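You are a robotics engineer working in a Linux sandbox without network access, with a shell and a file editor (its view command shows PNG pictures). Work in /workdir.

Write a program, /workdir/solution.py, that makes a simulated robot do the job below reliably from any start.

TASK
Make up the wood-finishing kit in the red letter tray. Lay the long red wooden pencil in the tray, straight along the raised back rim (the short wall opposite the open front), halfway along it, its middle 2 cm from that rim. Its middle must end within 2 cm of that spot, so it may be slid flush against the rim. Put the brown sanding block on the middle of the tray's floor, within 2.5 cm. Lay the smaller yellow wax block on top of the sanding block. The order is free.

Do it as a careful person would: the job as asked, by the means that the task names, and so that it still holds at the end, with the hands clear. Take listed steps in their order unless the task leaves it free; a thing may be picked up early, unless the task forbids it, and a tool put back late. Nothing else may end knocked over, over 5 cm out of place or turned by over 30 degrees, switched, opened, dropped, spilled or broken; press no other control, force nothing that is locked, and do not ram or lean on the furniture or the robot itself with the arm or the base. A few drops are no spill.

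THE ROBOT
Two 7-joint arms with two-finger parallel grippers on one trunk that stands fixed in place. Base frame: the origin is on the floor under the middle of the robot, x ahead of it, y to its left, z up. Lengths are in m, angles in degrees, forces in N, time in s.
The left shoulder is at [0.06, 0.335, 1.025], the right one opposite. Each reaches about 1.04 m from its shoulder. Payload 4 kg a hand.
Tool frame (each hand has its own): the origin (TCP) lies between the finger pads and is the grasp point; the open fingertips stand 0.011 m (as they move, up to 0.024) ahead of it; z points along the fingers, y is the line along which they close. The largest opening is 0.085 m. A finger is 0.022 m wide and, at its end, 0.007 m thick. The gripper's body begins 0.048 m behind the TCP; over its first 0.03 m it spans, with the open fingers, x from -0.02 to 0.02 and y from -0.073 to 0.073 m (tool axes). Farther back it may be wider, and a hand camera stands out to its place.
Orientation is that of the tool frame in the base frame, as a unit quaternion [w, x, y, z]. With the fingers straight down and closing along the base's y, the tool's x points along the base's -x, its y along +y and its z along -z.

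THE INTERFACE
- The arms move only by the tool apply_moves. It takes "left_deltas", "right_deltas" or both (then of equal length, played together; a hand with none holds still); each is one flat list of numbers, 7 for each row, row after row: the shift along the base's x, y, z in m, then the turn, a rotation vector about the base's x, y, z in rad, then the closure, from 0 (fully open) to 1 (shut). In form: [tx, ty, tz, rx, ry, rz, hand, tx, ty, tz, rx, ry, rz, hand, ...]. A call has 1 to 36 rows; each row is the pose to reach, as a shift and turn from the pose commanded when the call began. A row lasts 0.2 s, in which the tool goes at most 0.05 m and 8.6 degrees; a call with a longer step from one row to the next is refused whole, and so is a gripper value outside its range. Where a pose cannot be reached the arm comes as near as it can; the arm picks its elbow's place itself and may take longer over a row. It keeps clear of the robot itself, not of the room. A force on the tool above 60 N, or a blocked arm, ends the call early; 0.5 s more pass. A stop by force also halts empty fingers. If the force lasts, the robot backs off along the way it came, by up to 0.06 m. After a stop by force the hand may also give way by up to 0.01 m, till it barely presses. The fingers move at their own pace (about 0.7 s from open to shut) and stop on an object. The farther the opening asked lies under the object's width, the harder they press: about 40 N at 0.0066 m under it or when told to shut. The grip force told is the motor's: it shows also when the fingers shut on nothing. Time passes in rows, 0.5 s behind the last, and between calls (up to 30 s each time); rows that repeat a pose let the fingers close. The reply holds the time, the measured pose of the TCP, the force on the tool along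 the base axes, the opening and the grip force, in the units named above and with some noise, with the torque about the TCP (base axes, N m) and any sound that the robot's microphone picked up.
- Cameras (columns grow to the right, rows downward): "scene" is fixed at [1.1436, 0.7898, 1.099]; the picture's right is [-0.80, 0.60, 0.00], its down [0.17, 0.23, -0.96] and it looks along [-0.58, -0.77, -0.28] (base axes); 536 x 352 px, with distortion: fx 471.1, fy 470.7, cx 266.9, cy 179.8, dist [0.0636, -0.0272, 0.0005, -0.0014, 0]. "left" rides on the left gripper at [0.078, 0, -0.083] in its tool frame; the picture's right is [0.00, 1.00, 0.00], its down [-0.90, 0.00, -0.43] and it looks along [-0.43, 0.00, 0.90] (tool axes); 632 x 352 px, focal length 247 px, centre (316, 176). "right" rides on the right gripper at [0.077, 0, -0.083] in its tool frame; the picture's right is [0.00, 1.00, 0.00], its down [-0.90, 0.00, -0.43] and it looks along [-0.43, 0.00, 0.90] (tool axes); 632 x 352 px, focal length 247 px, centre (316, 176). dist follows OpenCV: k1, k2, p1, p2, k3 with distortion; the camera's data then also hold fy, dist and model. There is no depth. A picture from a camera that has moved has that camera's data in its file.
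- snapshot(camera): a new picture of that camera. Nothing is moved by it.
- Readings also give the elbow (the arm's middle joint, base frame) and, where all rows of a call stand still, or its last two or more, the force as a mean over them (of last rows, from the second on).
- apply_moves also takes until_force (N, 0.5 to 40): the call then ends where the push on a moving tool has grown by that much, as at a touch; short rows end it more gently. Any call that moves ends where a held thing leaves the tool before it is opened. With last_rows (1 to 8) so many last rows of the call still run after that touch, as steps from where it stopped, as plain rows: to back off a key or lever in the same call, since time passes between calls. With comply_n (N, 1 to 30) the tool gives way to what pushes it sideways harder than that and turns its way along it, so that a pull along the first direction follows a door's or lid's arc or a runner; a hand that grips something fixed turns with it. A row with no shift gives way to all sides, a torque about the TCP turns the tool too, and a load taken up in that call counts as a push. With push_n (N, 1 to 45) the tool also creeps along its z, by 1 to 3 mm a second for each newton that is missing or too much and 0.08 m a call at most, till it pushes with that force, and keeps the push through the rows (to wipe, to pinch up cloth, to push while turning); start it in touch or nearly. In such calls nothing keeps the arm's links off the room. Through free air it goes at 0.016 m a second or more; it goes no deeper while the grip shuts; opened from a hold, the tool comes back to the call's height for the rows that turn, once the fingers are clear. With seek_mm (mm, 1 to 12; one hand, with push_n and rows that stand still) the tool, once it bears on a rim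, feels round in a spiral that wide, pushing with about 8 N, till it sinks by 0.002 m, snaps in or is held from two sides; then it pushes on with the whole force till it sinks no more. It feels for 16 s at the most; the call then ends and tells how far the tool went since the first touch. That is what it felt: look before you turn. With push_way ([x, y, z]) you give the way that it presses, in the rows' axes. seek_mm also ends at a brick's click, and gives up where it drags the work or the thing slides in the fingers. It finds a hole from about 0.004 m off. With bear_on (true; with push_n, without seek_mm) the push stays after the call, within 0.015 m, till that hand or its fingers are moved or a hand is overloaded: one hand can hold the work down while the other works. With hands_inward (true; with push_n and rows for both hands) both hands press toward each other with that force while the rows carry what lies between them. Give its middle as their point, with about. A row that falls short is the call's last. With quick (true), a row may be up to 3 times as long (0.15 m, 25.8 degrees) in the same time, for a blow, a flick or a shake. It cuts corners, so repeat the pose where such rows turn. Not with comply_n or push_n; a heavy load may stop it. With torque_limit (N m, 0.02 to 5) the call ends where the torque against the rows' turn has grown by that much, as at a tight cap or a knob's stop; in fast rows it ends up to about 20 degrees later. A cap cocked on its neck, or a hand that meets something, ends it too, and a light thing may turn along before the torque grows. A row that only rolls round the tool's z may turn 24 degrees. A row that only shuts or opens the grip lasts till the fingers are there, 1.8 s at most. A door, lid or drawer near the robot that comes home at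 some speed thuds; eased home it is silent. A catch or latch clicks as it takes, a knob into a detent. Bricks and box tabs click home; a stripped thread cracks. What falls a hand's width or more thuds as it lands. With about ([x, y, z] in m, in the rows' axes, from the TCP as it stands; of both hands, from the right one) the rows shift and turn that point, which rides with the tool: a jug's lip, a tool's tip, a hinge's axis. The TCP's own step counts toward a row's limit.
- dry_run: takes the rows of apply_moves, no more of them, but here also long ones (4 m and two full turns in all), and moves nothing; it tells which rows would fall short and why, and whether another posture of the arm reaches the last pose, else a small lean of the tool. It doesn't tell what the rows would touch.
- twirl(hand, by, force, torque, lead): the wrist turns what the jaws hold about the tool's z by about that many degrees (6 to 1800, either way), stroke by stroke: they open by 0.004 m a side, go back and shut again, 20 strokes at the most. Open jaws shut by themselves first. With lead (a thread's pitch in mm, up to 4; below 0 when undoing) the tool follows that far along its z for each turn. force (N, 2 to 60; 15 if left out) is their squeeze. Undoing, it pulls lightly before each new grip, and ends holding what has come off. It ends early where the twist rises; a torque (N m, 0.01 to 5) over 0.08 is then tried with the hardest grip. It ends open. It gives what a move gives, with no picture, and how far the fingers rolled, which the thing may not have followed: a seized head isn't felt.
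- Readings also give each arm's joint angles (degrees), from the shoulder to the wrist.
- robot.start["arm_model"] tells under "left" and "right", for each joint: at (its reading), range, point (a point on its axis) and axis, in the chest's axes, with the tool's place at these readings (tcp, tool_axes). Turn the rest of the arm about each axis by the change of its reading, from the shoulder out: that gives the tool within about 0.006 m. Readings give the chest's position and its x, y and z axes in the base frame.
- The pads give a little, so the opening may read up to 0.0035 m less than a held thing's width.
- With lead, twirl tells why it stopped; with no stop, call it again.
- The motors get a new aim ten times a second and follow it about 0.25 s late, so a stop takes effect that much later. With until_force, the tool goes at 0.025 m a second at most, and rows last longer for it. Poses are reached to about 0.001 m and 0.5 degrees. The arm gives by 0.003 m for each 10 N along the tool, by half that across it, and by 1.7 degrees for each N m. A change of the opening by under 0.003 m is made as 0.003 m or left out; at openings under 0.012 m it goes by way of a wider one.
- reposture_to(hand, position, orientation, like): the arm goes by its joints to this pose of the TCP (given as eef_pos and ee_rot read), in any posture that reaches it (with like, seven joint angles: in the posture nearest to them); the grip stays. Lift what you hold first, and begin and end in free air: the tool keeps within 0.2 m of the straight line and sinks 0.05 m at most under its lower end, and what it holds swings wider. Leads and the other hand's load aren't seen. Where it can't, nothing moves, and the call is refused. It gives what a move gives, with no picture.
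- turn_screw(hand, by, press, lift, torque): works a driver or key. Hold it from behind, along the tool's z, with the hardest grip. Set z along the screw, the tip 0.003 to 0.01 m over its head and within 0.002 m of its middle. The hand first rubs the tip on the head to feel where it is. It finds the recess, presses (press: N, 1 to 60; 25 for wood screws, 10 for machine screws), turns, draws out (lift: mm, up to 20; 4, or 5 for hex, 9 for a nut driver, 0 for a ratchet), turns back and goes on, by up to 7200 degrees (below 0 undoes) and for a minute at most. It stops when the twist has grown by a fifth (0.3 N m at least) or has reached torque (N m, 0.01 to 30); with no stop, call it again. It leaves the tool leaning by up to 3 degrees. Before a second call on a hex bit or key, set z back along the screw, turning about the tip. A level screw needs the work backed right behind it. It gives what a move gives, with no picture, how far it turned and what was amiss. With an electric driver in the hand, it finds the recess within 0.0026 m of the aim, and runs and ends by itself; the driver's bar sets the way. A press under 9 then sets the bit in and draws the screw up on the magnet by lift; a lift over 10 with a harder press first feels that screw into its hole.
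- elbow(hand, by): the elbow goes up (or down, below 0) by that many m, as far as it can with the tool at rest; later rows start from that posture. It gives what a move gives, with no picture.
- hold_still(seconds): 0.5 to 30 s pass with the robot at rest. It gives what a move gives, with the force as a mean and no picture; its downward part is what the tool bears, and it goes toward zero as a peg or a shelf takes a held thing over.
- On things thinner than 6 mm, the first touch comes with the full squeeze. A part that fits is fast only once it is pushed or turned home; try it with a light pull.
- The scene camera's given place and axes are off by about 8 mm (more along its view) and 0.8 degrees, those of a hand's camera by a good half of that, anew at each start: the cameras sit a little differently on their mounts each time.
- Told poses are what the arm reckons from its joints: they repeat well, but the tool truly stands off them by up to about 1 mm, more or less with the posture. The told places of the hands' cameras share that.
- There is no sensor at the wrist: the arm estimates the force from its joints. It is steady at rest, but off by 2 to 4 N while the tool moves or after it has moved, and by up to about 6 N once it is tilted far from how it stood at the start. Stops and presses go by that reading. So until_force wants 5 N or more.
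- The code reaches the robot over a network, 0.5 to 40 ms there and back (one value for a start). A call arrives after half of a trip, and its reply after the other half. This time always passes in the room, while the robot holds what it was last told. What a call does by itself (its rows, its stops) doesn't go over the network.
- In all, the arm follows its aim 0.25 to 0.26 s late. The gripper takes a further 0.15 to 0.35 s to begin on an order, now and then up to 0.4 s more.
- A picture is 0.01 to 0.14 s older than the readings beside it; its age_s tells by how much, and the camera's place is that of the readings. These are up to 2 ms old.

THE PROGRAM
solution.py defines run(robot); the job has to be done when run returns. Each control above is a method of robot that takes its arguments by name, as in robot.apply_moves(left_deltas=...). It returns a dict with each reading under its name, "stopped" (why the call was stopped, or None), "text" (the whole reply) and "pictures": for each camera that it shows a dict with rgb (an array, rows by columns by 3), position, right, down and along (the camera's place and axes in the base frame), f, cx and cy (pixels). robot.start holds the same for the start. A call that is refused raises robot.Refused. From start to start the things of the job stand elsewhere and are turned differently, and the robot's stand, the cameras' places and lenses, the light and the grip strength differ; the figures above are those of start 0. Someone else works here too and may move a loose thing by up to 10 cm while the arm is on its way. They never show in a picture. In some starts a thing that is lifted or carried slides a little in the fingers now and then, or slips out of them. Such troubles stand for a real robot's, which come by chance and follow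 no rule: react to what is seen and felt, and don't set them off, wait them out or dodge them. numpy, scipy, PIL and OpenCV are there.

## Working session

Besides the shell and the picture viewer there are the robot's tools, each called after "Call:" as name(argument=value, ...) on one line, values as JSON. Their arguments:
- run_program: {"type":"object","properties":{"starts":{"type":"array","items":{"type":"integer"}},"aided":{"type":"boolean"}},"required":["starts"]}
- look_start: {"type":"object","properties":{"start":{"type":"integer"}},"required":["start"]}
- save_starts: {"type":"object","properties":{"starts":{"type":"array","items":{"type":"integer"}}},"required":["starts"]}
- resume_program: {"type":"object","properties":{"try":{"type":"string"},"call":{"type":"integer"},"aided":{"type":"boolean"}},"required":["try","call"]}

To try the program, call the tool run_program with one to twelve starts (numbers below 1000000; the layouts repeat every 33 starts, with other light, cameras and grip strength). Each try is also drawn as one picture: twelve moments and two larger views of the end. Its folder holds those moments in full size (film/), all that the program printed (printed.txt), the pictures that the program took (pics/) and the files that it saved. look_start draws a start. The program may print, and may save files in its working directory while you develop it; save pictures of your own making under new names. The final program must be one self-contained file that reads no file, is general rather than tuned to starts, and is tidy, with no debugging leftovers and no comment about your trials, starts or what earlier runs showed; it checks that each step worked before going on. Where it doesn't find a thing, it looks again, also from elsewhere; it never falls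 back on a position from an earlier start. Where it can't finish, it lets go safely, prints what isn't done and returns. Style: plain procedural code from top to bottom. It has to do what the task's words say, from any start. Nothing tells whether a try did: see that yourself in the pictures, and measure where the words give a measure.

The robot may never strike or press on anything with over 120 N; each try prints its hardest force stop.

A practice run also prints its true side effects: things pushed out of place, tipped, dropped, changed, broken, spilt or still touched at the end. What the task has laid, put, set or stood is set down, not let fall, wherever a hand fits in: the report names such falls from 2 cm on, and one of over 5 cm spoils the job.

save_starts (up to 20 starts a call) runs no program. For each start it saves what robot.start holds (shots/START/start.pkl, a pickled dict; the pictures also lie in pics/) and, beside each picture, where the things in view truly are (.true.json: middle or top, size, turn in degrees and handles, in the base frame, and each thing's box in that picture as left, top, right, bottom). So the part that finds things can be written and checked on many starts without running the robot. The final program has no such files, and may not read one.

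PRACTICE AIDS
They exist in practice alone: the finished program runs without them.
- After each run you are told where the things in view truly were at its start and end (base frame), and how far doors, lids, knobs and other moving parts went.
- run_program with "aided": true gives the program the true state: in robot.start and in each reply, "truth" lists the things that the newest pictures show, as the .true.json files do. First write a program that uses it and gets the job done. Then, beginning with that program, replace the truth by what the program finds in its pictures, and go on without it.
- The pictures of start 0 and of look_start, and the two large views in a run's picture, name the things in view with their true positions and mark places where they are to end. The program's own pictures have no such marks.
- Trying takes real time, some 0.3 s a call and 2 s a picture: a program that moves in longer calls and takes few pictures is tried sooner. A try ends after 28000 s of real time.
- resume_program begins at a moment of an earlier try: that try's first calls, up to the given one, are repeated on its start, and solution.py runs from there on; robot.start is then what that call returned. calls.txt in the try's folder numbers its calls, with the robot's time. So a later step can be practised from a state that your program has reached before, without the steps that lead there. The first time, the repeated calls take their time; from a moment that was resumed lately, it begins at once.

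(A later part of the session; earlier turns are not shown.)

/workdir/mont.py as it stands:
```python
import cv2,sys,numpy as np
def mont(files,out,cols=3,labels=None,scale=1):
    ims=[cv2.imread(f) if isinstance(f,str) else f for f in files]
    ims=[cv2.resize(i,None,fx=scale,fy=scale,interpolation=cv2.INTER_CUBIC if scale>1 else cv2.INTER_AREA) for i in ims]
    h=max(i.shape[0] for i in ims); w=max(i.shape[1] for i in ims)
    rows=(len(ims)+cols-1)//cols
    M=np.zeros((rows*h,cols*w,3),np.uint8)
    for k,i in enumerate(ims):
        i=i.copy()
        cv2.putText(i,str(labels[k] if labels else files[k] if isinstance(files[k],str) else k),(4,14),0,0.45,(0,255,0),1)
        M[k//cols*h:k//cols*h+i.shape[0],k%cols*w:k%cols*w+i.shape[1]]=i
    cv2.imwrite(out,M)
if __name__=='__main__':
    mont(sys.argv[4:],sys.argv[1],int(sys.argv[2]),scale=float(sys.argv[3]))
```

View /workdir/v/a.png

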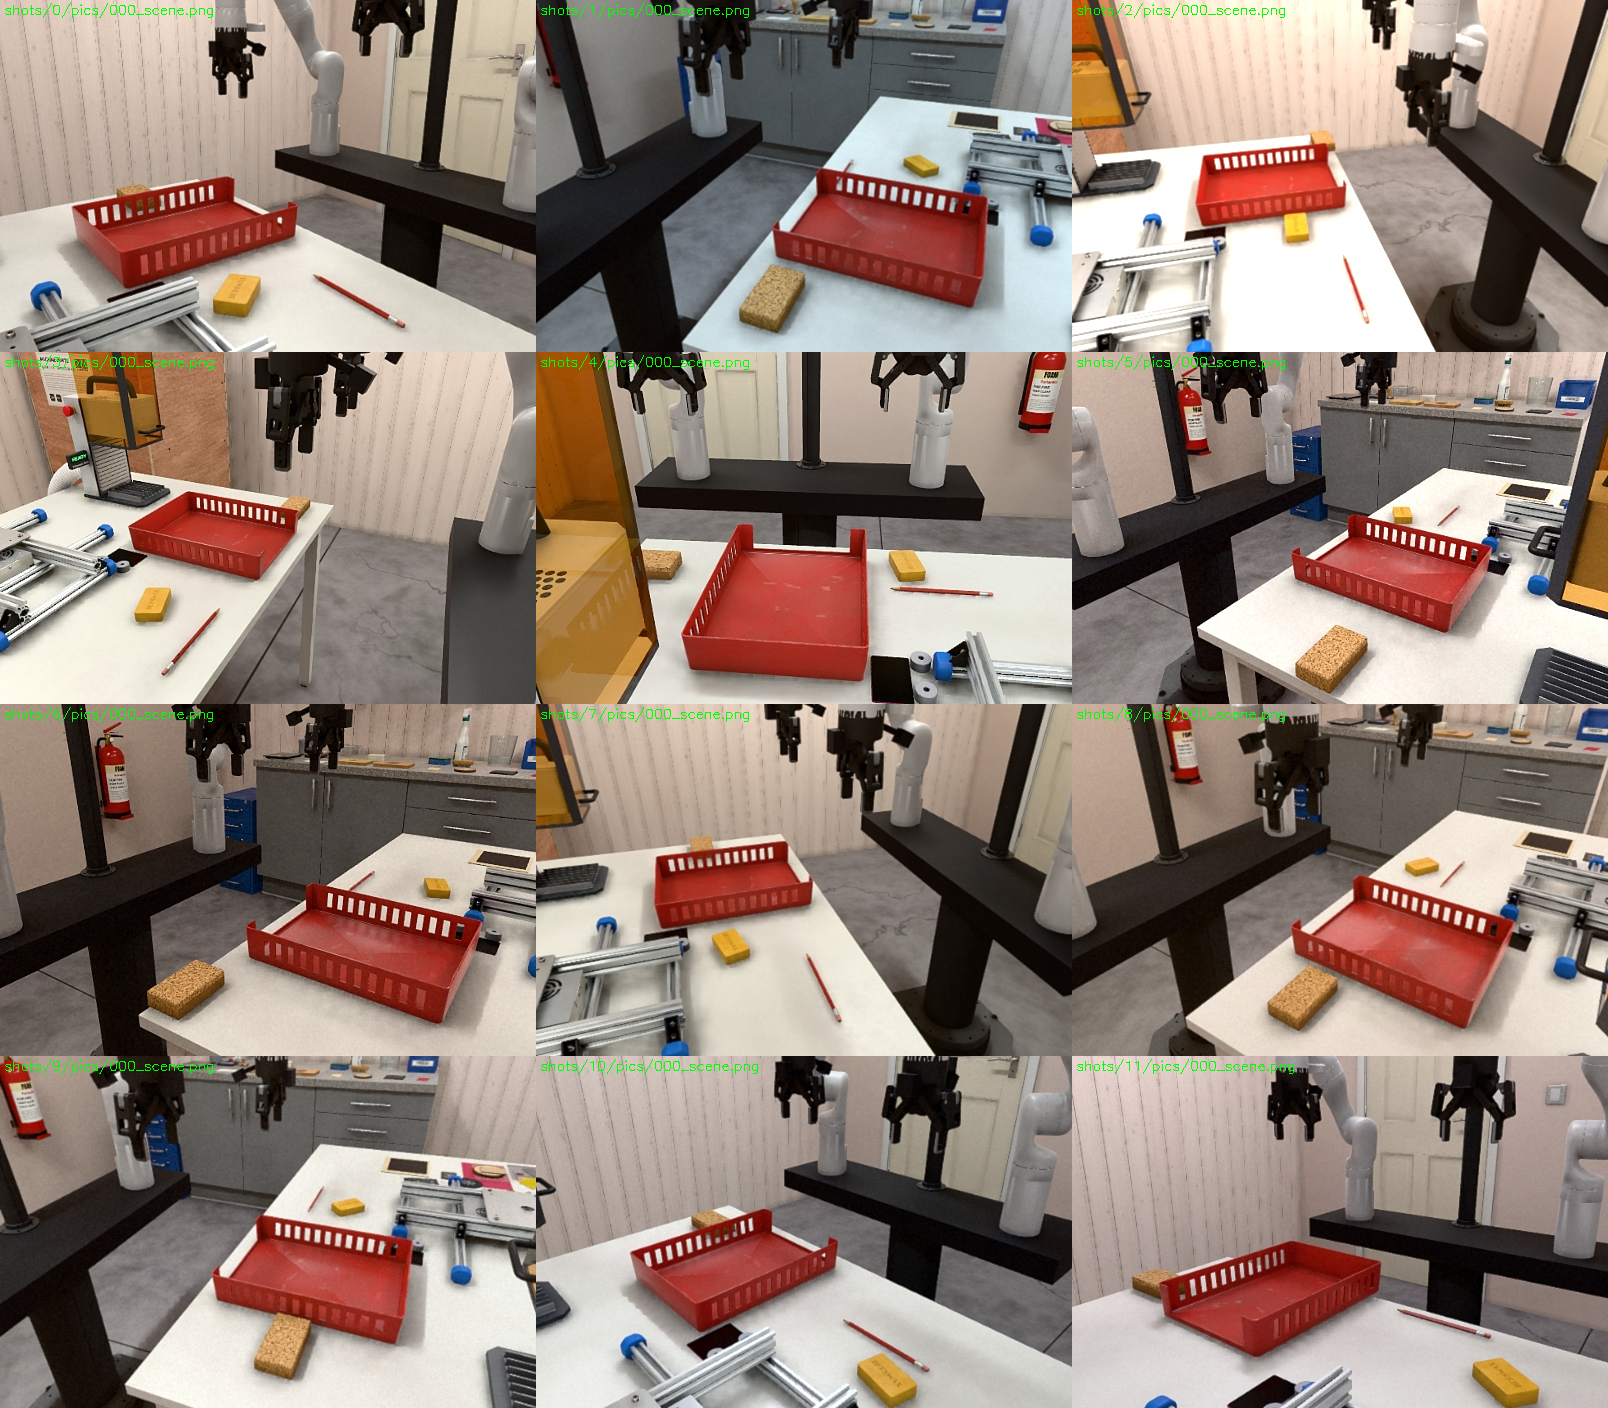

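View /workdir/v/b.png

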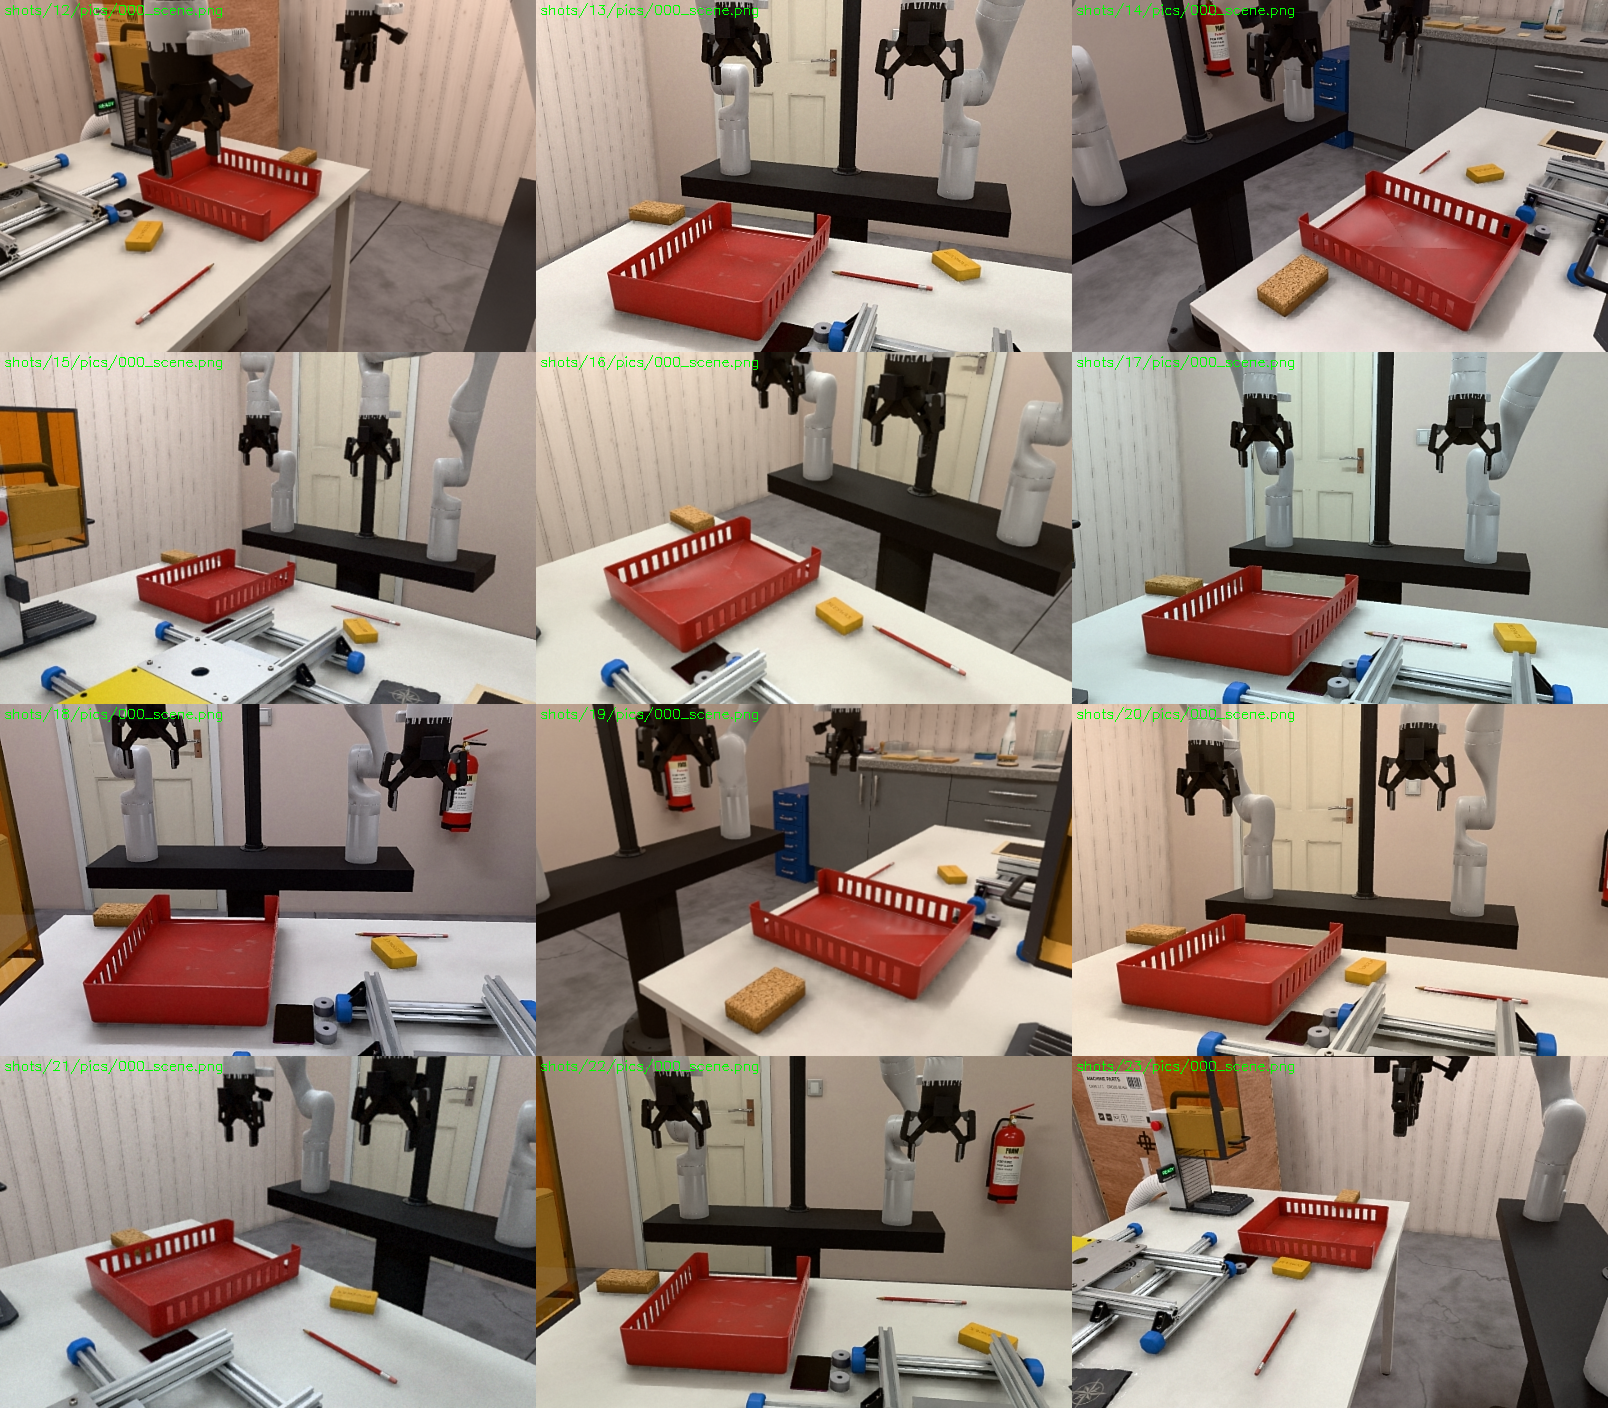

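View /workdir/v/c.png

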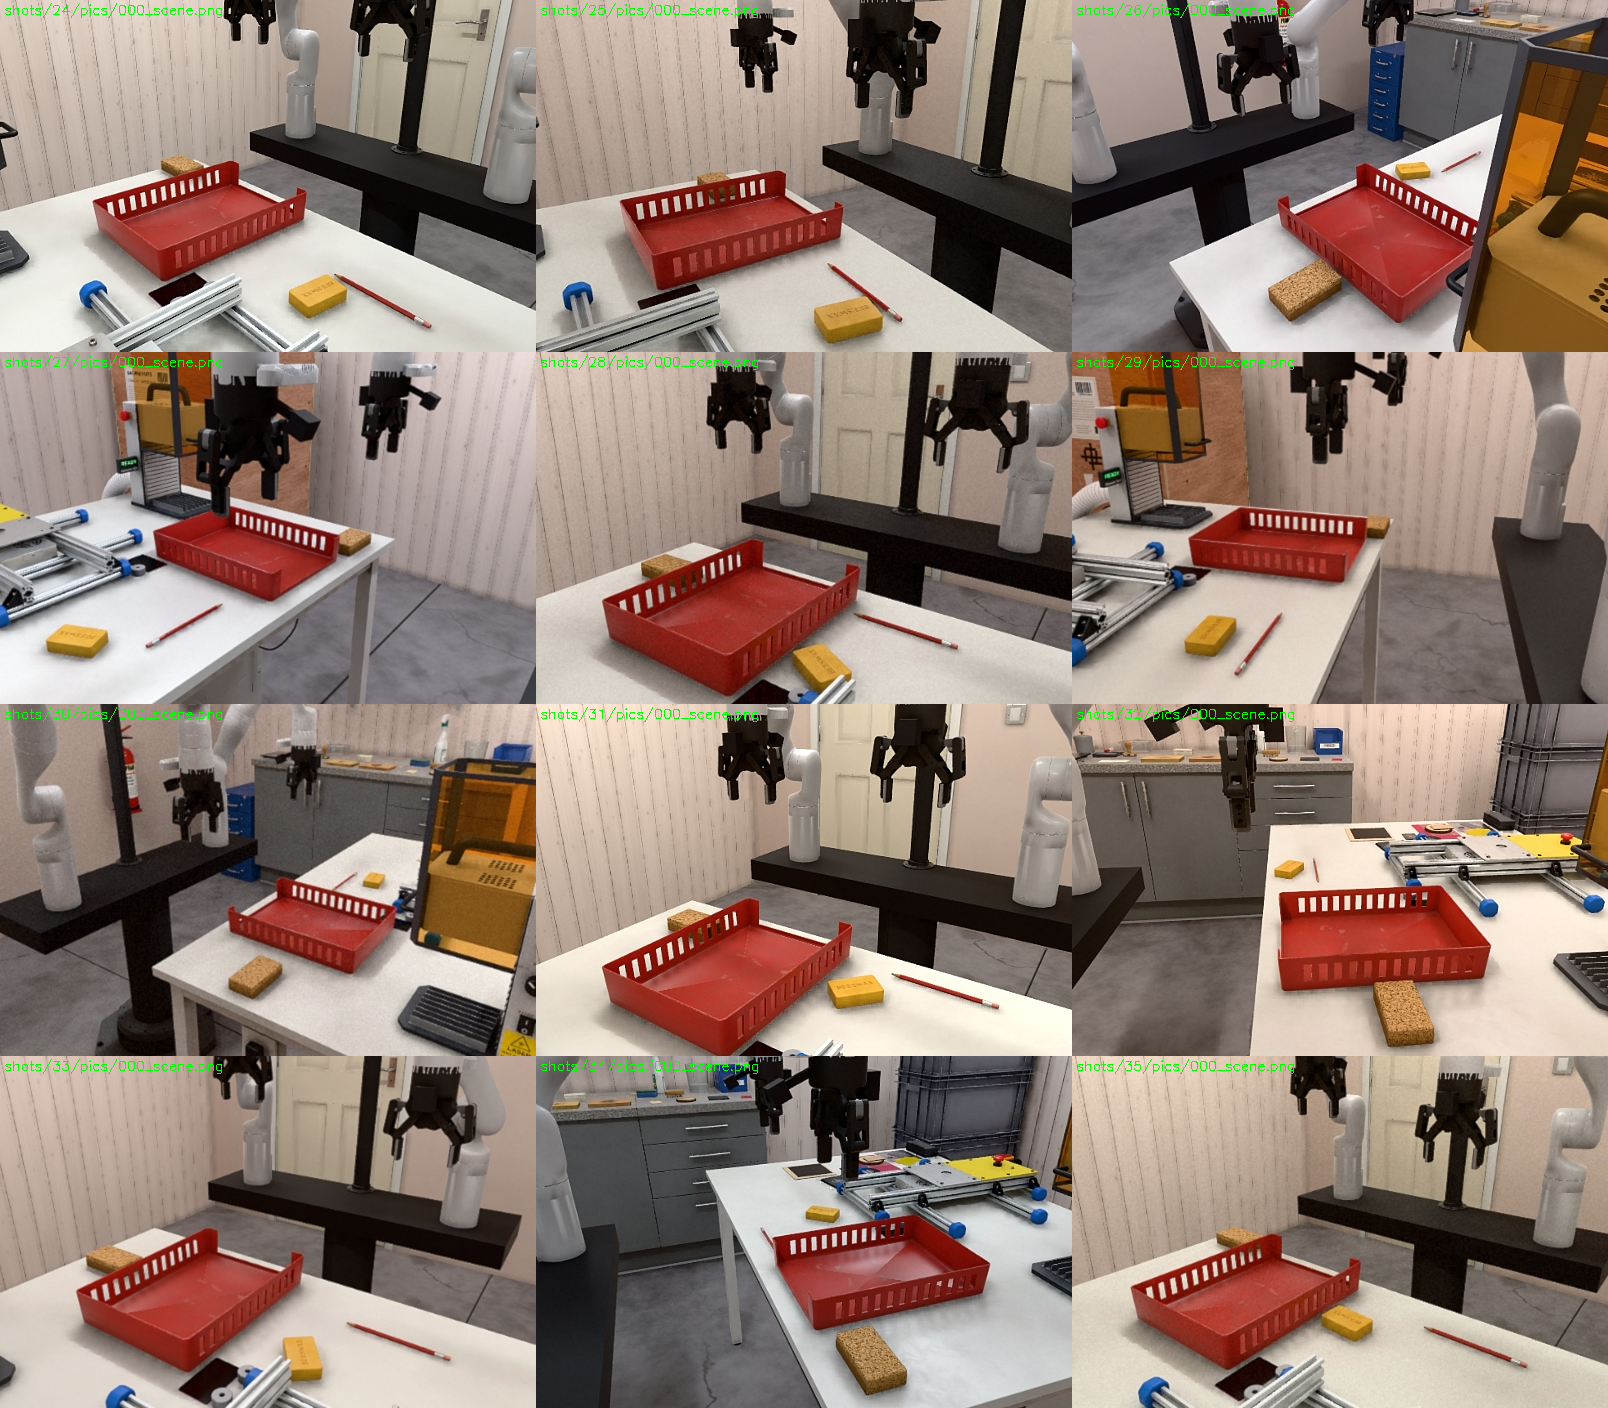

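```bash
cd /workdir && python3 mont.py v/a.png 3 1 $(for i in 1 2 11 17 23 28; do echo shots/$i/pics/000_left.png  shots/$i/pics/000_right.png; done)
```

```text
(no output)
```

View /workdir/v/a.png

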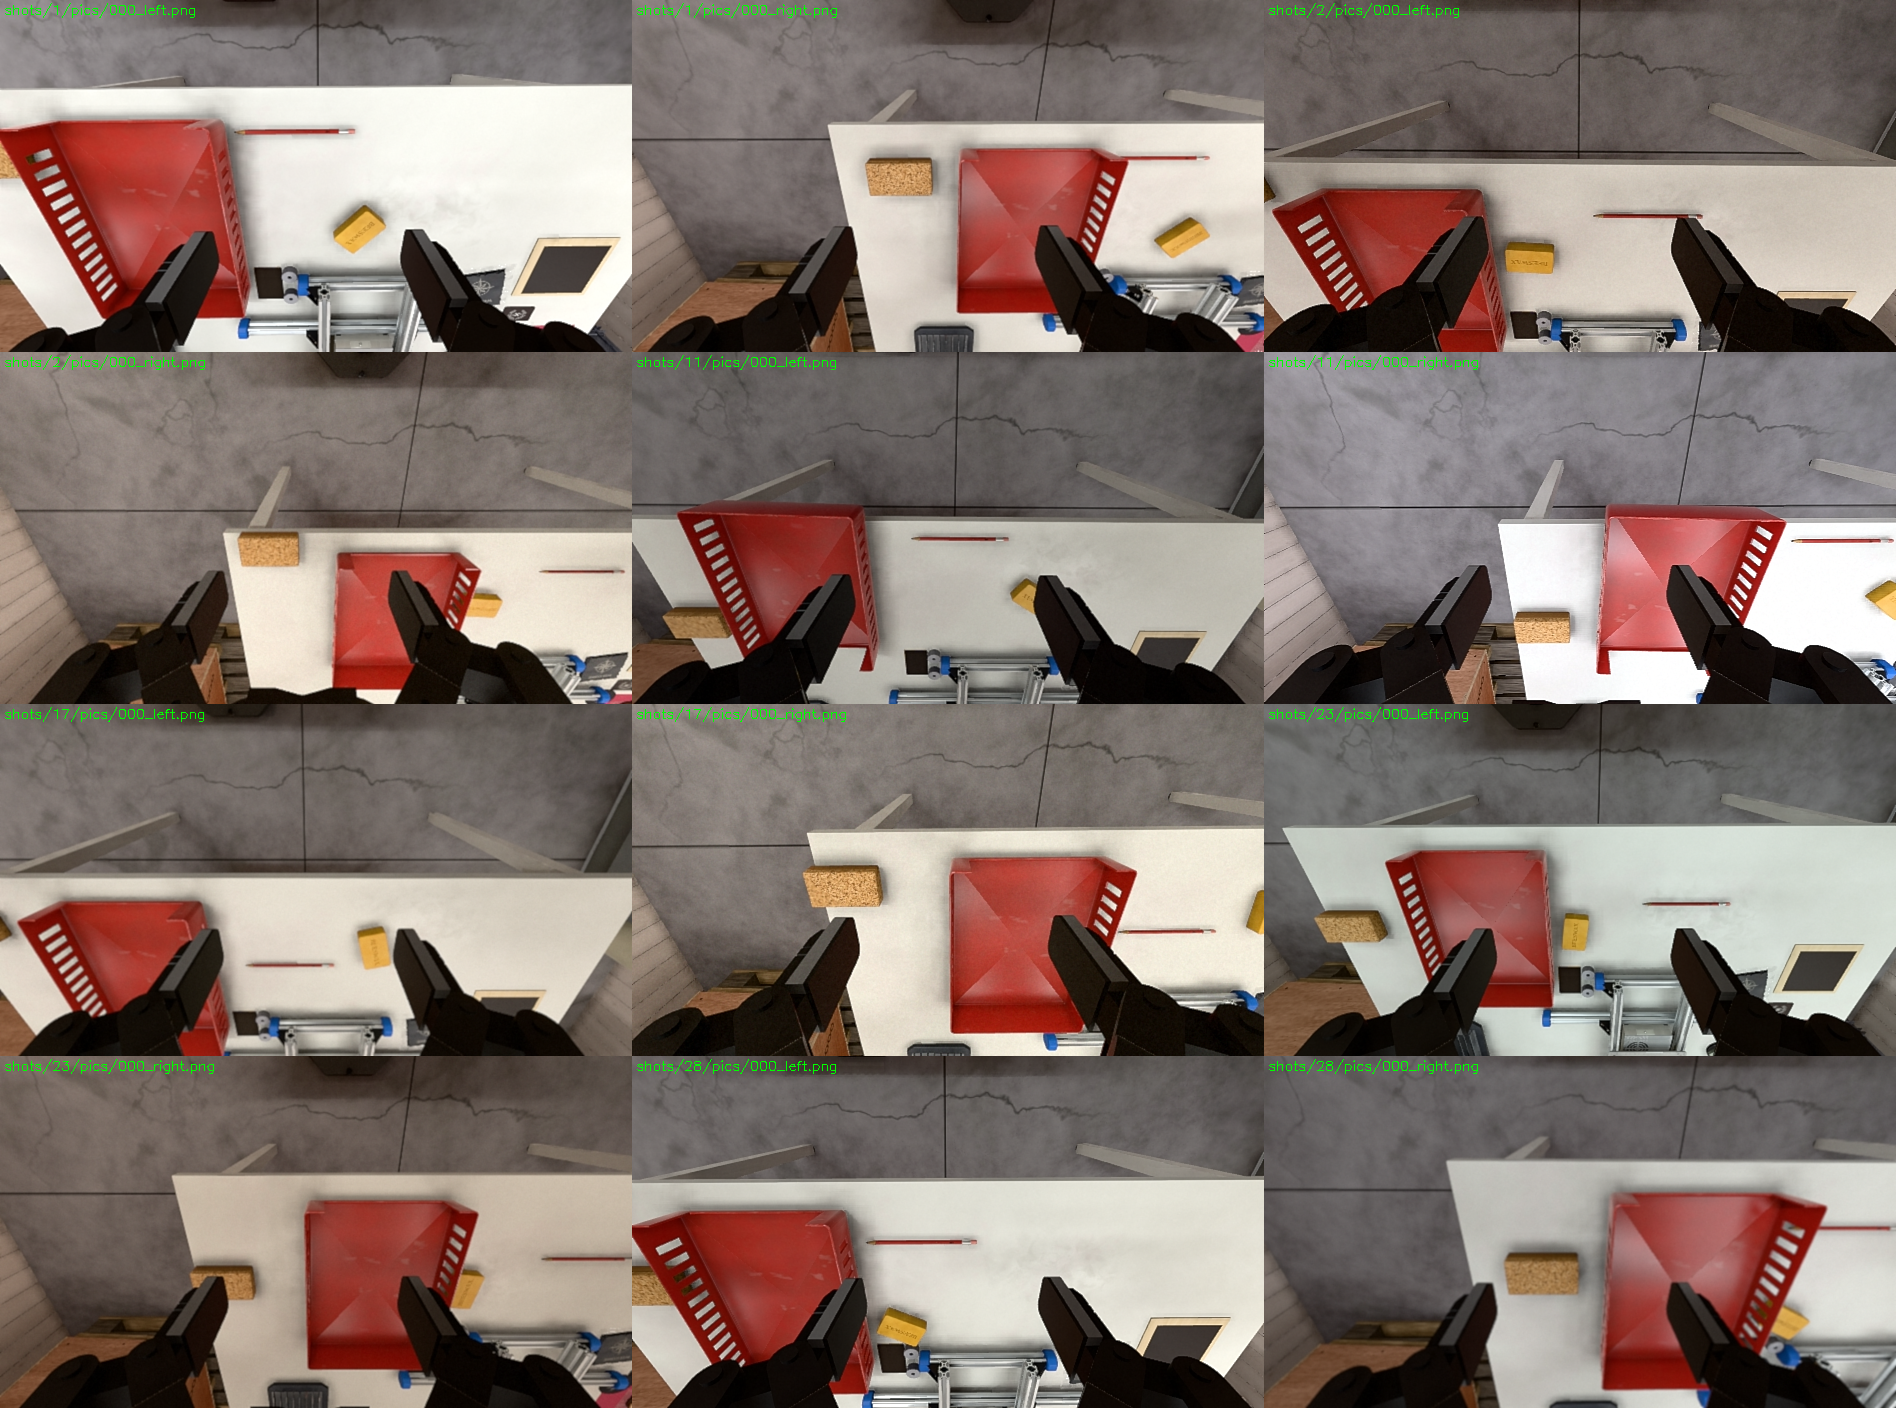

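Call:
look_start(start=11)

```text
time: 0.0
left_eef_pos: [0.5014, 0.2102, 1.0558]
left_ee_rot: [0.0, 0.0, 1.0, 0.0]
left_wrist_force: [0.0, 0.0, 0.0]
left_torque: [0.0, 0.0, 0.0]
left_grip_width: 0.0852
left_finger_force: 0.1
left_joint angles: [-6.9, 24.1, -34.2, 78.5, 13.4, 81.5, 153.2]
left_elbow: [0.2261, 0.357, 1.4101]
right_eef_pos: [0.4965, -0.2212, 1.0397]
right_ee_rot: [0.001, 0.001, 1.0, 0.0]
right_wrist_force: [0.0, 0.0, 0.0]
right_torque: [0.0, 0.0, 0.0]
right_grip_width: 0.0852
right_finger_force: 0.0
right_joint angles: [-23.0, 32.2, -62.8, 81.7, 28.6, 83.1, 140.5]
right_elbow: [0.259, -0.4238, 1.384]
chest position: [-0.0, -0.0, 1.0248]
chest axes: [[1.0, -0.0002, 0.0], [0.0002, 1.0, 0.0], [0.0, 0.0, 1.0]]
pictures: runs/003_start11/pics/000_scene.png, runs/003_start11/pics/000_right.png, runs/003_start11/pics/000_left.png
```

View /workdir/runs/003_start11/pics/000_scene.png

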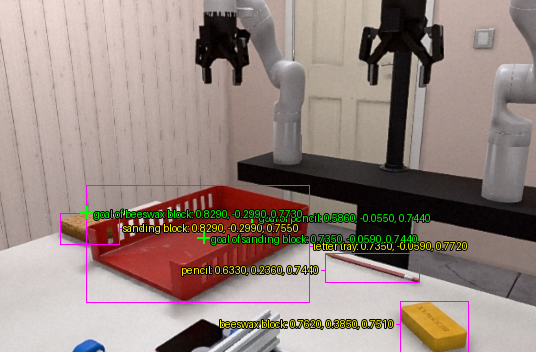

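```bash
cd /workdir && mkdir -p parts && cat > solution.py <<'E'
import numpy as np, time, pickle
from scipy.spatial.transform import Rotation as Rot
DOWN=np.diag([-1.,1,-1]); SIDE={'left':1,'right':-1}
S={}
def rz(a): return Rot.from_rotvec([0,0,a]).as_matrix()
def pose(h):
    r=S['r']; w,x,y,z=r[h+'_ee_rot']
    return np.array(r[h+'_eef_pos']),Rot.from_quat([x,y,z,w]).as_matrix()
def split(h,R):
    ax=np.cross([0,0,-1],R[:,2]); s=np.linalg.norm(ax)
    t=ax/max(s,1e-9)*np.arctan2(s,-R[2,2])
    F=Rot.from_rotvec(-t).as_matrix()@R@DOWN
    y=np.arctan2(F[1,0],F[0,0])*SIDE[h]
    return t,((y+0.6)%(2*np.pi)-0.6)*SIDE[h]
def join(t,y): return Rot.from_rotvec(t).as_matrix()@rz(y)@DOWN
def rows(h,wps,c,step=0.04):
    p0,R0=pose(h); p,(t,y)=p0,split(h,R0); out=[]
    for q,R in wps:
        t2,y2=split(h,R)
        n=int(np.ceil(max(np.linalg.norm(q-p)/step,(np.linalg.norm(t2-t)+abs(y2-y))/0.135,1)))
        for k in range(1,n+1):
            a=k/n
            out.append([*(p+(q-p)*a-p0),*Rot.from_matrix(join(t+(t2-t)*a,y+(y2-y)*a)@R0.T).as_rotvec(),c])
        p,t,y=np.array(q),t2,y2
    return out
def go(robot,h,wps,c,step=0.04,**kw):
    while True:
        rw=rows(h,wps,c,step)
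        t=time.time()
        r=robot.apply_moves(**{h+'_deltas':[float(v) for x in rw[:20 if len(rw)>20 and not kw else 36] for v in x]},**kw); S['r']=r
        print('MOVE',h,len(rw),round(time.time()-t,1),r['stopped'],list(r['pictures']),r['time'],np.round(pose(h)[0]-wps[-1][0],4),round(np.degrees(Rot.from_matrix(pose(h)[1]@wps[-1][1].T).magnitude()),2),r[h+'_joint angles'],r[h+'_wrist_force'],r[h+'_grip_width'],r[h+'_finger_force'],r[h+'_elbow'])
        if len(rw)<=20 or kw or r['stopped']: return r
def snap(robot,c):
    t=time.time(); r=robot.snapshot(camera=c); print('snap',round(time.time()-t,1),list(r)); return r
def run(robot):
    S['r']=robot.start
    print(robot.start['truth'])
    T={t['name']:t for t in (robot.start['truth'] if isinstance(robot.start['truth'],list) else robot.start['truth']['things'])}
    d=np.radians
    for h in SIDE:
        r=go(robot,h,[(np.array([0.56,0.2*SIDE[h],1.08]),join(np.array([0,-d(30),0]),SIDE[h]*d(180)))],0)
        snap(robot,h)
    print(r['text']); print(list(r))
    h='left'
    p=np.array(T['pencil']['centre']); R=join(np.zeros(3),d(90))
    r=robot.dry_run(left_deltas=[0.4,0,-0.2,0,0,0,0]); print({k:v for k,v in r.items()})
    go(robot,h,[(p+[0,0.02,0.11],R)],0); r=snap(robot,h)
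    p=np.array([t for t in r['truth'] if t['name']=='pencil'][0]['centre'])
    go(robot,h,[(p+[0,0.02,0.045],R)]*3,0.62); snap(robot,h)
    r=go(robot,h,[(p+[0,0.02,0.012],R)],0.62,0.002,until_force=6); print(r['text']); snap(robot,h)
    q=pose(h)[0]+[0,0,0.003]
    go(robot,h,[(q,R)],0.62)
    go(robot,h,[(q,R)]*3,1); snap(robot,h)
    go(robot,h,[(q+[0,0,0.1],R)],1,0.025); snap(robot,h)
    g=np.array(T['offcut tray']['top'])+[0.147,0.02,0.004]
    R2=join(np.array([0,-d(40),0]),d(90)); q=g-R2[:,2]*0.021
    go(robot,h,[(q+[-0.03,0,0.1],R2)],1); snap(robot,h)
    go(robot,h,[(q+[0,0,0.025],R2)],1,0.02); snap(robot,h)
    r=go(robot,h,[(q+[0,0,-0.003],R2)],1,0.002,until_force=6); print(r['text']); snap(robot,h); r=snap(robot,'scene'); print(r['truth'])
    q=pose(h)[0]+[0,0,0.004]
    go(robot,h,[(q,R2)]*3,0.8); r=snap(robot,h); print(r['truth'])
    go(robot,h,[(q-R2[:,2]*0.04,R2)],0.8,0.01); r=snap(robot,h); print(r['truth'])
    go(robot,h,[(q+[-0.08,0,0.12],R2)],0); snap(robot,h)
    go(robot,h,[(g+[-0.12,0,0.14],join(np.array([0,-d(35),0]),d(180)))],0); snap(robot,h); snap(robot,'scene')
E
```

```text
(no output)
```

Call:
run_program(starts=[0], aided=true)

```text
start 0: the program ran to its end; ended at 41 s after 34 calls; force stops 0; side effects: none; picture: runs/004_start0/film.png
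truly, at the start (base frame, m): pencil middle [0.674, 0.382, 0.744], turned -90.0 degrees; offcut tray top [0.76, 0.03, 0.744], turned -90.0 degrees; sanding block middle [0.756, -0.217, 0.755], turned -90.0 degrees; beeswax block middle [0.811, 0.281, 0.751], turned -141.0 degrees; letter tray middle [0.76, 0.03, 0.772], turned -90.0 degrees
truly, at the end (base frame, m): pencil middle [0.914, 0.03, 0.748], turned -89.0 degrees; offcut tray top [0.76, 0.03, 0.744], turned -90.0 degrees; sanding block middle [0.756, -0.217, 0.755], turned -90.0 degrees; beeswax block middle [0.811, 0.281, 0.751], turned -141.0 degrees; letter tray middle [0.76, 0.03, 0.772], turned -90.0 degrees; metal card middle [0.919, 0.191, 0.743], turned -90.0 degrees; metal card middle [0.918, 0.19, 0.74], turned -90.0 degrees; grey spacer middle [0.888, 0.234, 0.748], turned -90.0 degrees; grey spacer middle [0.947, 0.234, 0.748], turned -90.0 degrees; amber laser shield middle [1.122, -0.125, 1.06], slid to 0.165 (shut 0.0, open 0.165)
truly, parts that move: amber laser shield slides from 0 (shut) to 165 (open) mm: 165 at the start, 165 to 165 on the way, 165 at the end
-90.0, 'tilt': 0, 'foot_top_z': [0.74, 0.82]}]
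MOVE left 5 1.2 None [] 36.0 [-0.0018  0.0003 -0.0043] 0.59 [25.3, 68.3, 2.3, 48.9, 28.4, 29.0, 44.4] [-1.2, 0.2, -1.5] 0.0168 0.0 [0.416, 0.168, 1.18]
snap 0.8 ['stopped', 'text', 'taken', 'truth', 'pictures']
[{'name': 'pencil', 'centre': [0.914, 0.03, 0.748], 'size': [0.172, 0.008, 0.008], 'yaw': -89.0, 'tilt': 0, 'foot_top_z': [0.744, 0.752]}, {'name': 'offcut tray', 'top': [0.76, 0.03, 0.744], 'size': [0.24, 0.33], 'yaw': -90.0}, {'name': 'sanding block', 'centre': [0.756, -0.217, 0.755], 'size': [0.11, 0.062, 0.03], 'yaw': -90.0, 'tilt': 0, 'foot_top_z': [0.74, 0.77]}, {'name': 'beeswax block', 'centre': [0.811, 0.281, 0.751], 'size': [0.08, 0.05, 0.022], 'yaw': -141.0, 'tilt': 0, 'foot_top_z': [0.74, 0.762]}, {'name': 'letter tray', 'centre': [0.76, 0.03, 0.772], 'size': [0.255, 0.345, 0.065], 'yaw': -90.0, 'tilt': 0, 'foot_top_z': [0.74, 0.805]}, {'name': 'metal card', 'centre': [0.919, 0.191, 0.743], 'size': [0.054, 0.086, 0.001], 'yaw': -90.0, 'tilt': 0, 'foot_top_z': [0.742, 0.743]}, {'name': 'grey spacer', 'centre': [0.888, 0.234, 0.748], 'size': [0.029, 0.028, 0.016], 'yaw': -90.0, 'tilt': 0, 'foot_top_z': [0.74, 0.756]}, {'name': 'grey spacer', 'centre': [0.947, 0.234, 0.748], 'size': [0.029, 0.028, 0.016], 'yaw': -90.0, 'tilt': 0, 'foot_top_z': [0.74, 0.756]}, {'name': 'slatted aluminium tray', 'centre': [1.149, -0.128, 0.76], 'size': [0.125, 0.128, 0.015], 'yaw': -91.0, 'tilt': 0, 'foot_top_z': [0.753, 0.768]}, {'name': 'amber laser shield', 'centre': [1.122, -0.125, 1.06], 'handles': [[1.038, -0.125, 0.963]], 'moves': 'slides', 'axis': [0.0, 0.0, 1.0], 'now': 0.165, 'shut_open': [0.0, 0.165]}, {'name': 'laser engraver', 'centre': [1.185, -0.093, 0.92], 'size': [0.217, 0.243, 0.361], 'yaw': -90.0, 'tilt': 0, 'foot_top_z': [0.74, 1.101], 'handles': [[1.18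, -0.125, 1.088]]}, {'name': 'aluminium arm stand', 'centre': [1.146, 0.38, 0.78], 'size': [0.526, 0.52, 0.08], 'yaw': -90.0, 'tilt': 0, 'foot_top_z': [0.74, 0.82]}]
MOVE left 3 1.3 None [] 37.6 [0.0006 0.0003 0.0008] 0.26 [28.0, 54.2, 3.4, 62.5, 29.0, 29.9, 42.1] [-0.1, -0.1, -0.6] 0.0851 0.0 [0.3639, 0.1739, 1.271]
snap 0.7 ['stopped', 'text', 'taken', 'truth', 'pictures']
MOVE left 13 2.8 None [] 41.0 [-0.0003 -0.0001  0.0004] 0.43 [35.9, 53.4, 20.0, 63.5, -0.6, 33.5, -28.0] [1.5, -1.4, -1.2] 0.0851 0.1 [0.338, 0.1359, 1.274]
snap 1.2 ['stopped', 'text', 'taken', 'truth', 'pictures']
snap 0.6 ['stopped', 'text', 'taken', 'truth', 'pictures']
```

```bash
cd /workdir && ls runs/004_start0 runs/004_start0/pics | tr '\n' ' '; grep -v "^\[{" runs/004_start0/printed.txt | grep -v ^snap | grep -v "^right_\|^chest" | cut -c1-700; python3 mont.py v/a.png 3 1 $(ls runs/004_start0/pics/*.png | grep -v 000_)
```

```text
runs/004_start0: calls.txt film film.png pics printed.txt solution.py  runs/004_start0/pics: 000_left.json 000_left.png 000_right.json 000_right.png 000_scene.json 000_scene.png 004_left.json 004_left.png 008_right.json 008_right.png 011_left.json 011_left.png 014_left.json 014_left.png 016_left.json 016_left.png 020_left.json 020_left.png 022_left.json 022_left.png 024_left.json 024_left.png 027_left.json 027_left.png 029_left.json 029_left.png 030_scene.json 030_scene.png 032_left.json 032_left.png 034_left.json 034_left.png 036_left.json 036_left.png 039_left.json 039_left.png 040_scene.json 040_scene.png MOVE left 28 4.9 None [] 4.5 [-0.0409 -0.002   0.001 ] 52.14 [15.8, 9.0, -5.8, 94.2, 10.1, 57.2, 26.2] [-0.6, -0.3, -1.9] 0.0851 0.1 [0.124, 0.318, 1.44]
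MOVE left 8 2.3 None [] 6.6 [ 0.0005 -0.0003 -0.0003] 0.12 [21.6, 9.4, 1.4, 97.6, 13.8, 45.4, -27.7] [0.0, -0.3, 0.8] 0.0851 0.1 [0.1259, 0.3101, 1.4401]
MOVE right 28 4.4 None [] 11.1 [-0.0148  0.0029 -0.0277] 52.33 [4.2, 14.2, -19.5, 93.9, 15.9, 53.5, 22.1] [-0.5, 0.1, -1.5] 0.0851 0.0 [0.1619, -0.3281, 1.433]
MOVE right 8 2.3 None [] 13.2 [ 0.0003 -0.0005 -0.0001] 0.36 [11.5, 9.7, -10.3, 97.5, 16.8, 45.7, -30.2] [-1.7, 1.1, -1.3] 0.0851 0.1 [0.1289, -0.3208, 1.4401]
time: 13.2
left_eef_pos: [0.5604, 0.1997, 1.0801]
left_ee_rot: [0.0, 0.966, 0.0, 0.26]
left_wrist_force: [0.1, -1.1, -1.9]
left_torque: [0.21, -0.4, 0.18]
left_grip_width: 0.0851
left_finger_force: 0.1
left_joint angles: [21.6, 9.3, 1.4, 97.7, 13.8, 45.4, -27.6]
left_elbow: [0.125, 0.31, 1.4401]
right joints allow a turn about the tool's z of: [150.0, -240.0]
['stopped', 'text', 'time', 'left_eef_pos', 'left_ee_rot', 'left_wrist_force', 'left_torque', 'left_grip_width', 'left_finger_force', 'left_joint angles', 'left_elbow', 'right_eef_pos', 'right_ee_rot', 'right_wrist_force', 'right_torque', 'right_grip_width', 'right_finger_force', 'right_joint angles', 'right_elbow', "right joints allow a turn about the tool's z of", 'chest position', 'chest axes', 'truth', 'pictures']
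{'stopped': None, 'text': 'left hand would fall short: row 1 (row 1: joint 4 at its end (1 is at the shoulder); short by 0.038 m and 0.0 degrees; no clear posture reaches the last pose from here; it does with the tool turned by [0.0, -30.0, 0.0] degrees about the base axes)', 'left hand would fall short': 'row 1 (row 1: joint 4 at its end (1 is at the shoulder); short by 0.038 m and 0.0 degrees; no clear posture reaches the last pose from here; it does with the tool turned by [0.0, -30.0, 0.0] degrees about the base axes)', 'truth': [{'name': 'pencil', 'centre': [0.674, 0.382, 0.744], 'size': [0.172, 0.008, 0.008], 'yaw': -90.0, 'tilt': 0, 'foot_top_z': [0.74, 0.748]}, {'name': 'offcut tray'
MOVE left 16 3.6 None [] 17.0 [-0.0003  0.0008  0.0002] 0.16 [-14.5, 52.7, -17.3, 61.6, 14.8, 67.5, 88.1] [0.2, -0.9, 0.0] 0.0851 0.1 [0.3811, 0.4189, 1.2809]
MOVE left 4 1.8 None [] 18.8 [ 0.0002 -0.0003  0.0003] 0.26 [-14.0, 57.4, -16.3, 64.3, 16.0, 60.5, 87.0] [-1.5, -1.6, -0.1] 0.0323 0.0 [0.402, 0.4211, 1.2531]
MOVE left 17 3.8 stopped in row 17 (left hand): the force on the tool changed by as much as was asked; the commanded pose now lies on the row's line, as far along as the tool got [] 22.7 [ 0.0004 -0.0006  0.0075] 0.16 [-14.0, 59.4, -15.9, 65.3, 16.4, 57.4, 86.7] [-0.3, -0.8, 0.8] 0.0328 0.0 [0.4089, 0.423, 1.241]
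time: 22.7
left_eef_pos: [0.6744, 0.4014, 0.7635]
left_ee_rot: [-0.001, 0.707, -0.707, -0.001]
left_wrist_force: [-0.3, -0.8, 0.8]
left_torque: [0.23, -0.06, 0.05]
left_grip_width: 0.0328
left_finger_force: 0.0
left_joint angles: [-14.0, 59.4, -15.9, 65.3, 16.4, 57.4, 86.7]
left_elbow: [0.4089, 0.423, 1.241]
left joints allow a turn about the tool's z of: [110.0, -300.0]
stopped in row 17 (left hand): the force on the tool changed by as much as was asked; the commanded pose now lies on the row's line, as far along as the tool got
MOVE left 1 0.8 None [] 23.4 [-0.0007  0.0001 -0.0004] 0.11 [-14.0, 59.1, -16.0, 65.5, 16.4, 57.5, 86.7] [-0.8, -0.6, 1.0] 0.0323 0.0 [0.408, 0.423, 1.243]
MOVE left 3 1.4 None [] 24.5 [-0.0001  0.0006  0.0004] 0.46 [-14.3, 59.4, -16.2, 64.7, 16.1, 58.3, 87.1] [-0.6, -0.9, 0.2] 0.0067 39.1 [0.409, 0.4241, 1.2409]
MOVE left 4 2.3 None [] 25.8 [-0.0003  0.     -0.0001] 0.36 [-14.6, 52.1, -17.7, 60.4, 14.6, 69.4, 88.3] [0.7, -1.2, 0.3] 0.0067 38.8 [0.3791, 0.4189, 1.2849]
MOVE left 10 4.6 None [] 28.3 [ 0.0007 -0.0003  0.0002] 0.36 [25.1, 63.0, 0.7, 48.2, 27.7, 35.0, 46.8] [0.6, -0.9, -1.8] 0.0067 39.0 [0.402, 0.1759, 1.2161]
MOVE left 5 2.0 None [] 29.9 [-0.0002 -0.0002  0.0001] 0.33 [24.0, 73.1, 0.8, 39.5, 27.6, 32.8, 47.1] [0.0, -0.6, -0.5] 0.0067 39.0 [0.4302, 0.1709, 1.147]
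MOVE left 15 9.3 None [] 33.4 [ 0.001  -0.0004  0.0058] 0.42 [24.2, 75.3, 1.5, 38.7, 27.9, 31.5, 46.1] [-1.3, -0.3, 4.5] 0.0067 39.2 [0.433, 0.168, 1.1311]
time: 33.4
left_eef_pos: [0.8945, 0.0496, 0.7669]
left_ee_rot: [-0.245, 0.664, -0.663, 0.243]
left_wrist_force: [-1.3, -0.3, 4.5]
left_torque: [0.12, -0.27, 0.32]
left_grip_width: 0.0067
left_finger_force: 39.2
left_joint angles: [24.2, 75.3, 1.5, 38.7, 27.9, 31.5, 46.1]
left_elbow: [0.433, 0.168, 1.1311]
left joints allow a turn about the tool's z of: [140.0, -260.0]
MOVE left 3 1.4 None [] 34.5 [ 0.0002  0.     -0.0025] 0.2 [23.9, 75.3, 0.9, 38.2, 27.6, 32.2, 46.9] [1.1, -0.2, 3.4] 0.0173 0.0 [0.4339, 0.1698, 1.131]
MOVE left 5 1.2 None [] 36.0 [-0.0018  0.0003 -0.0043] 0.59 [25.3, 68.3, 2.3, 48.9, 28.4, 29.0, 44.4] [-1.2, 0.2, -1.5] 0.0168 0.0 [0.416, 0.168, 1.18]
MOVE left 3 1.3 None [] 37.6 [0.0006 0.0003 0.0008] 0.26 [28.0, 54.2, 3.4, 62.5, 29.0, 29.9, 42.1] [-0.1, -0.1, -0.6] 0.0851 0.0 [0.3639, 0.1739, 1.271]
MOVE left 13 2.8 None [] 41.0 [-0.0003 -0.0001  0.0004] 0.43 [35.9, 53.4, 20.0, 63.5, -0.6, 33.5, -28.0] [1.5, -1.4, -1.2] 0.0851 0.1 [0.338, 0.1359, 1.274]
```

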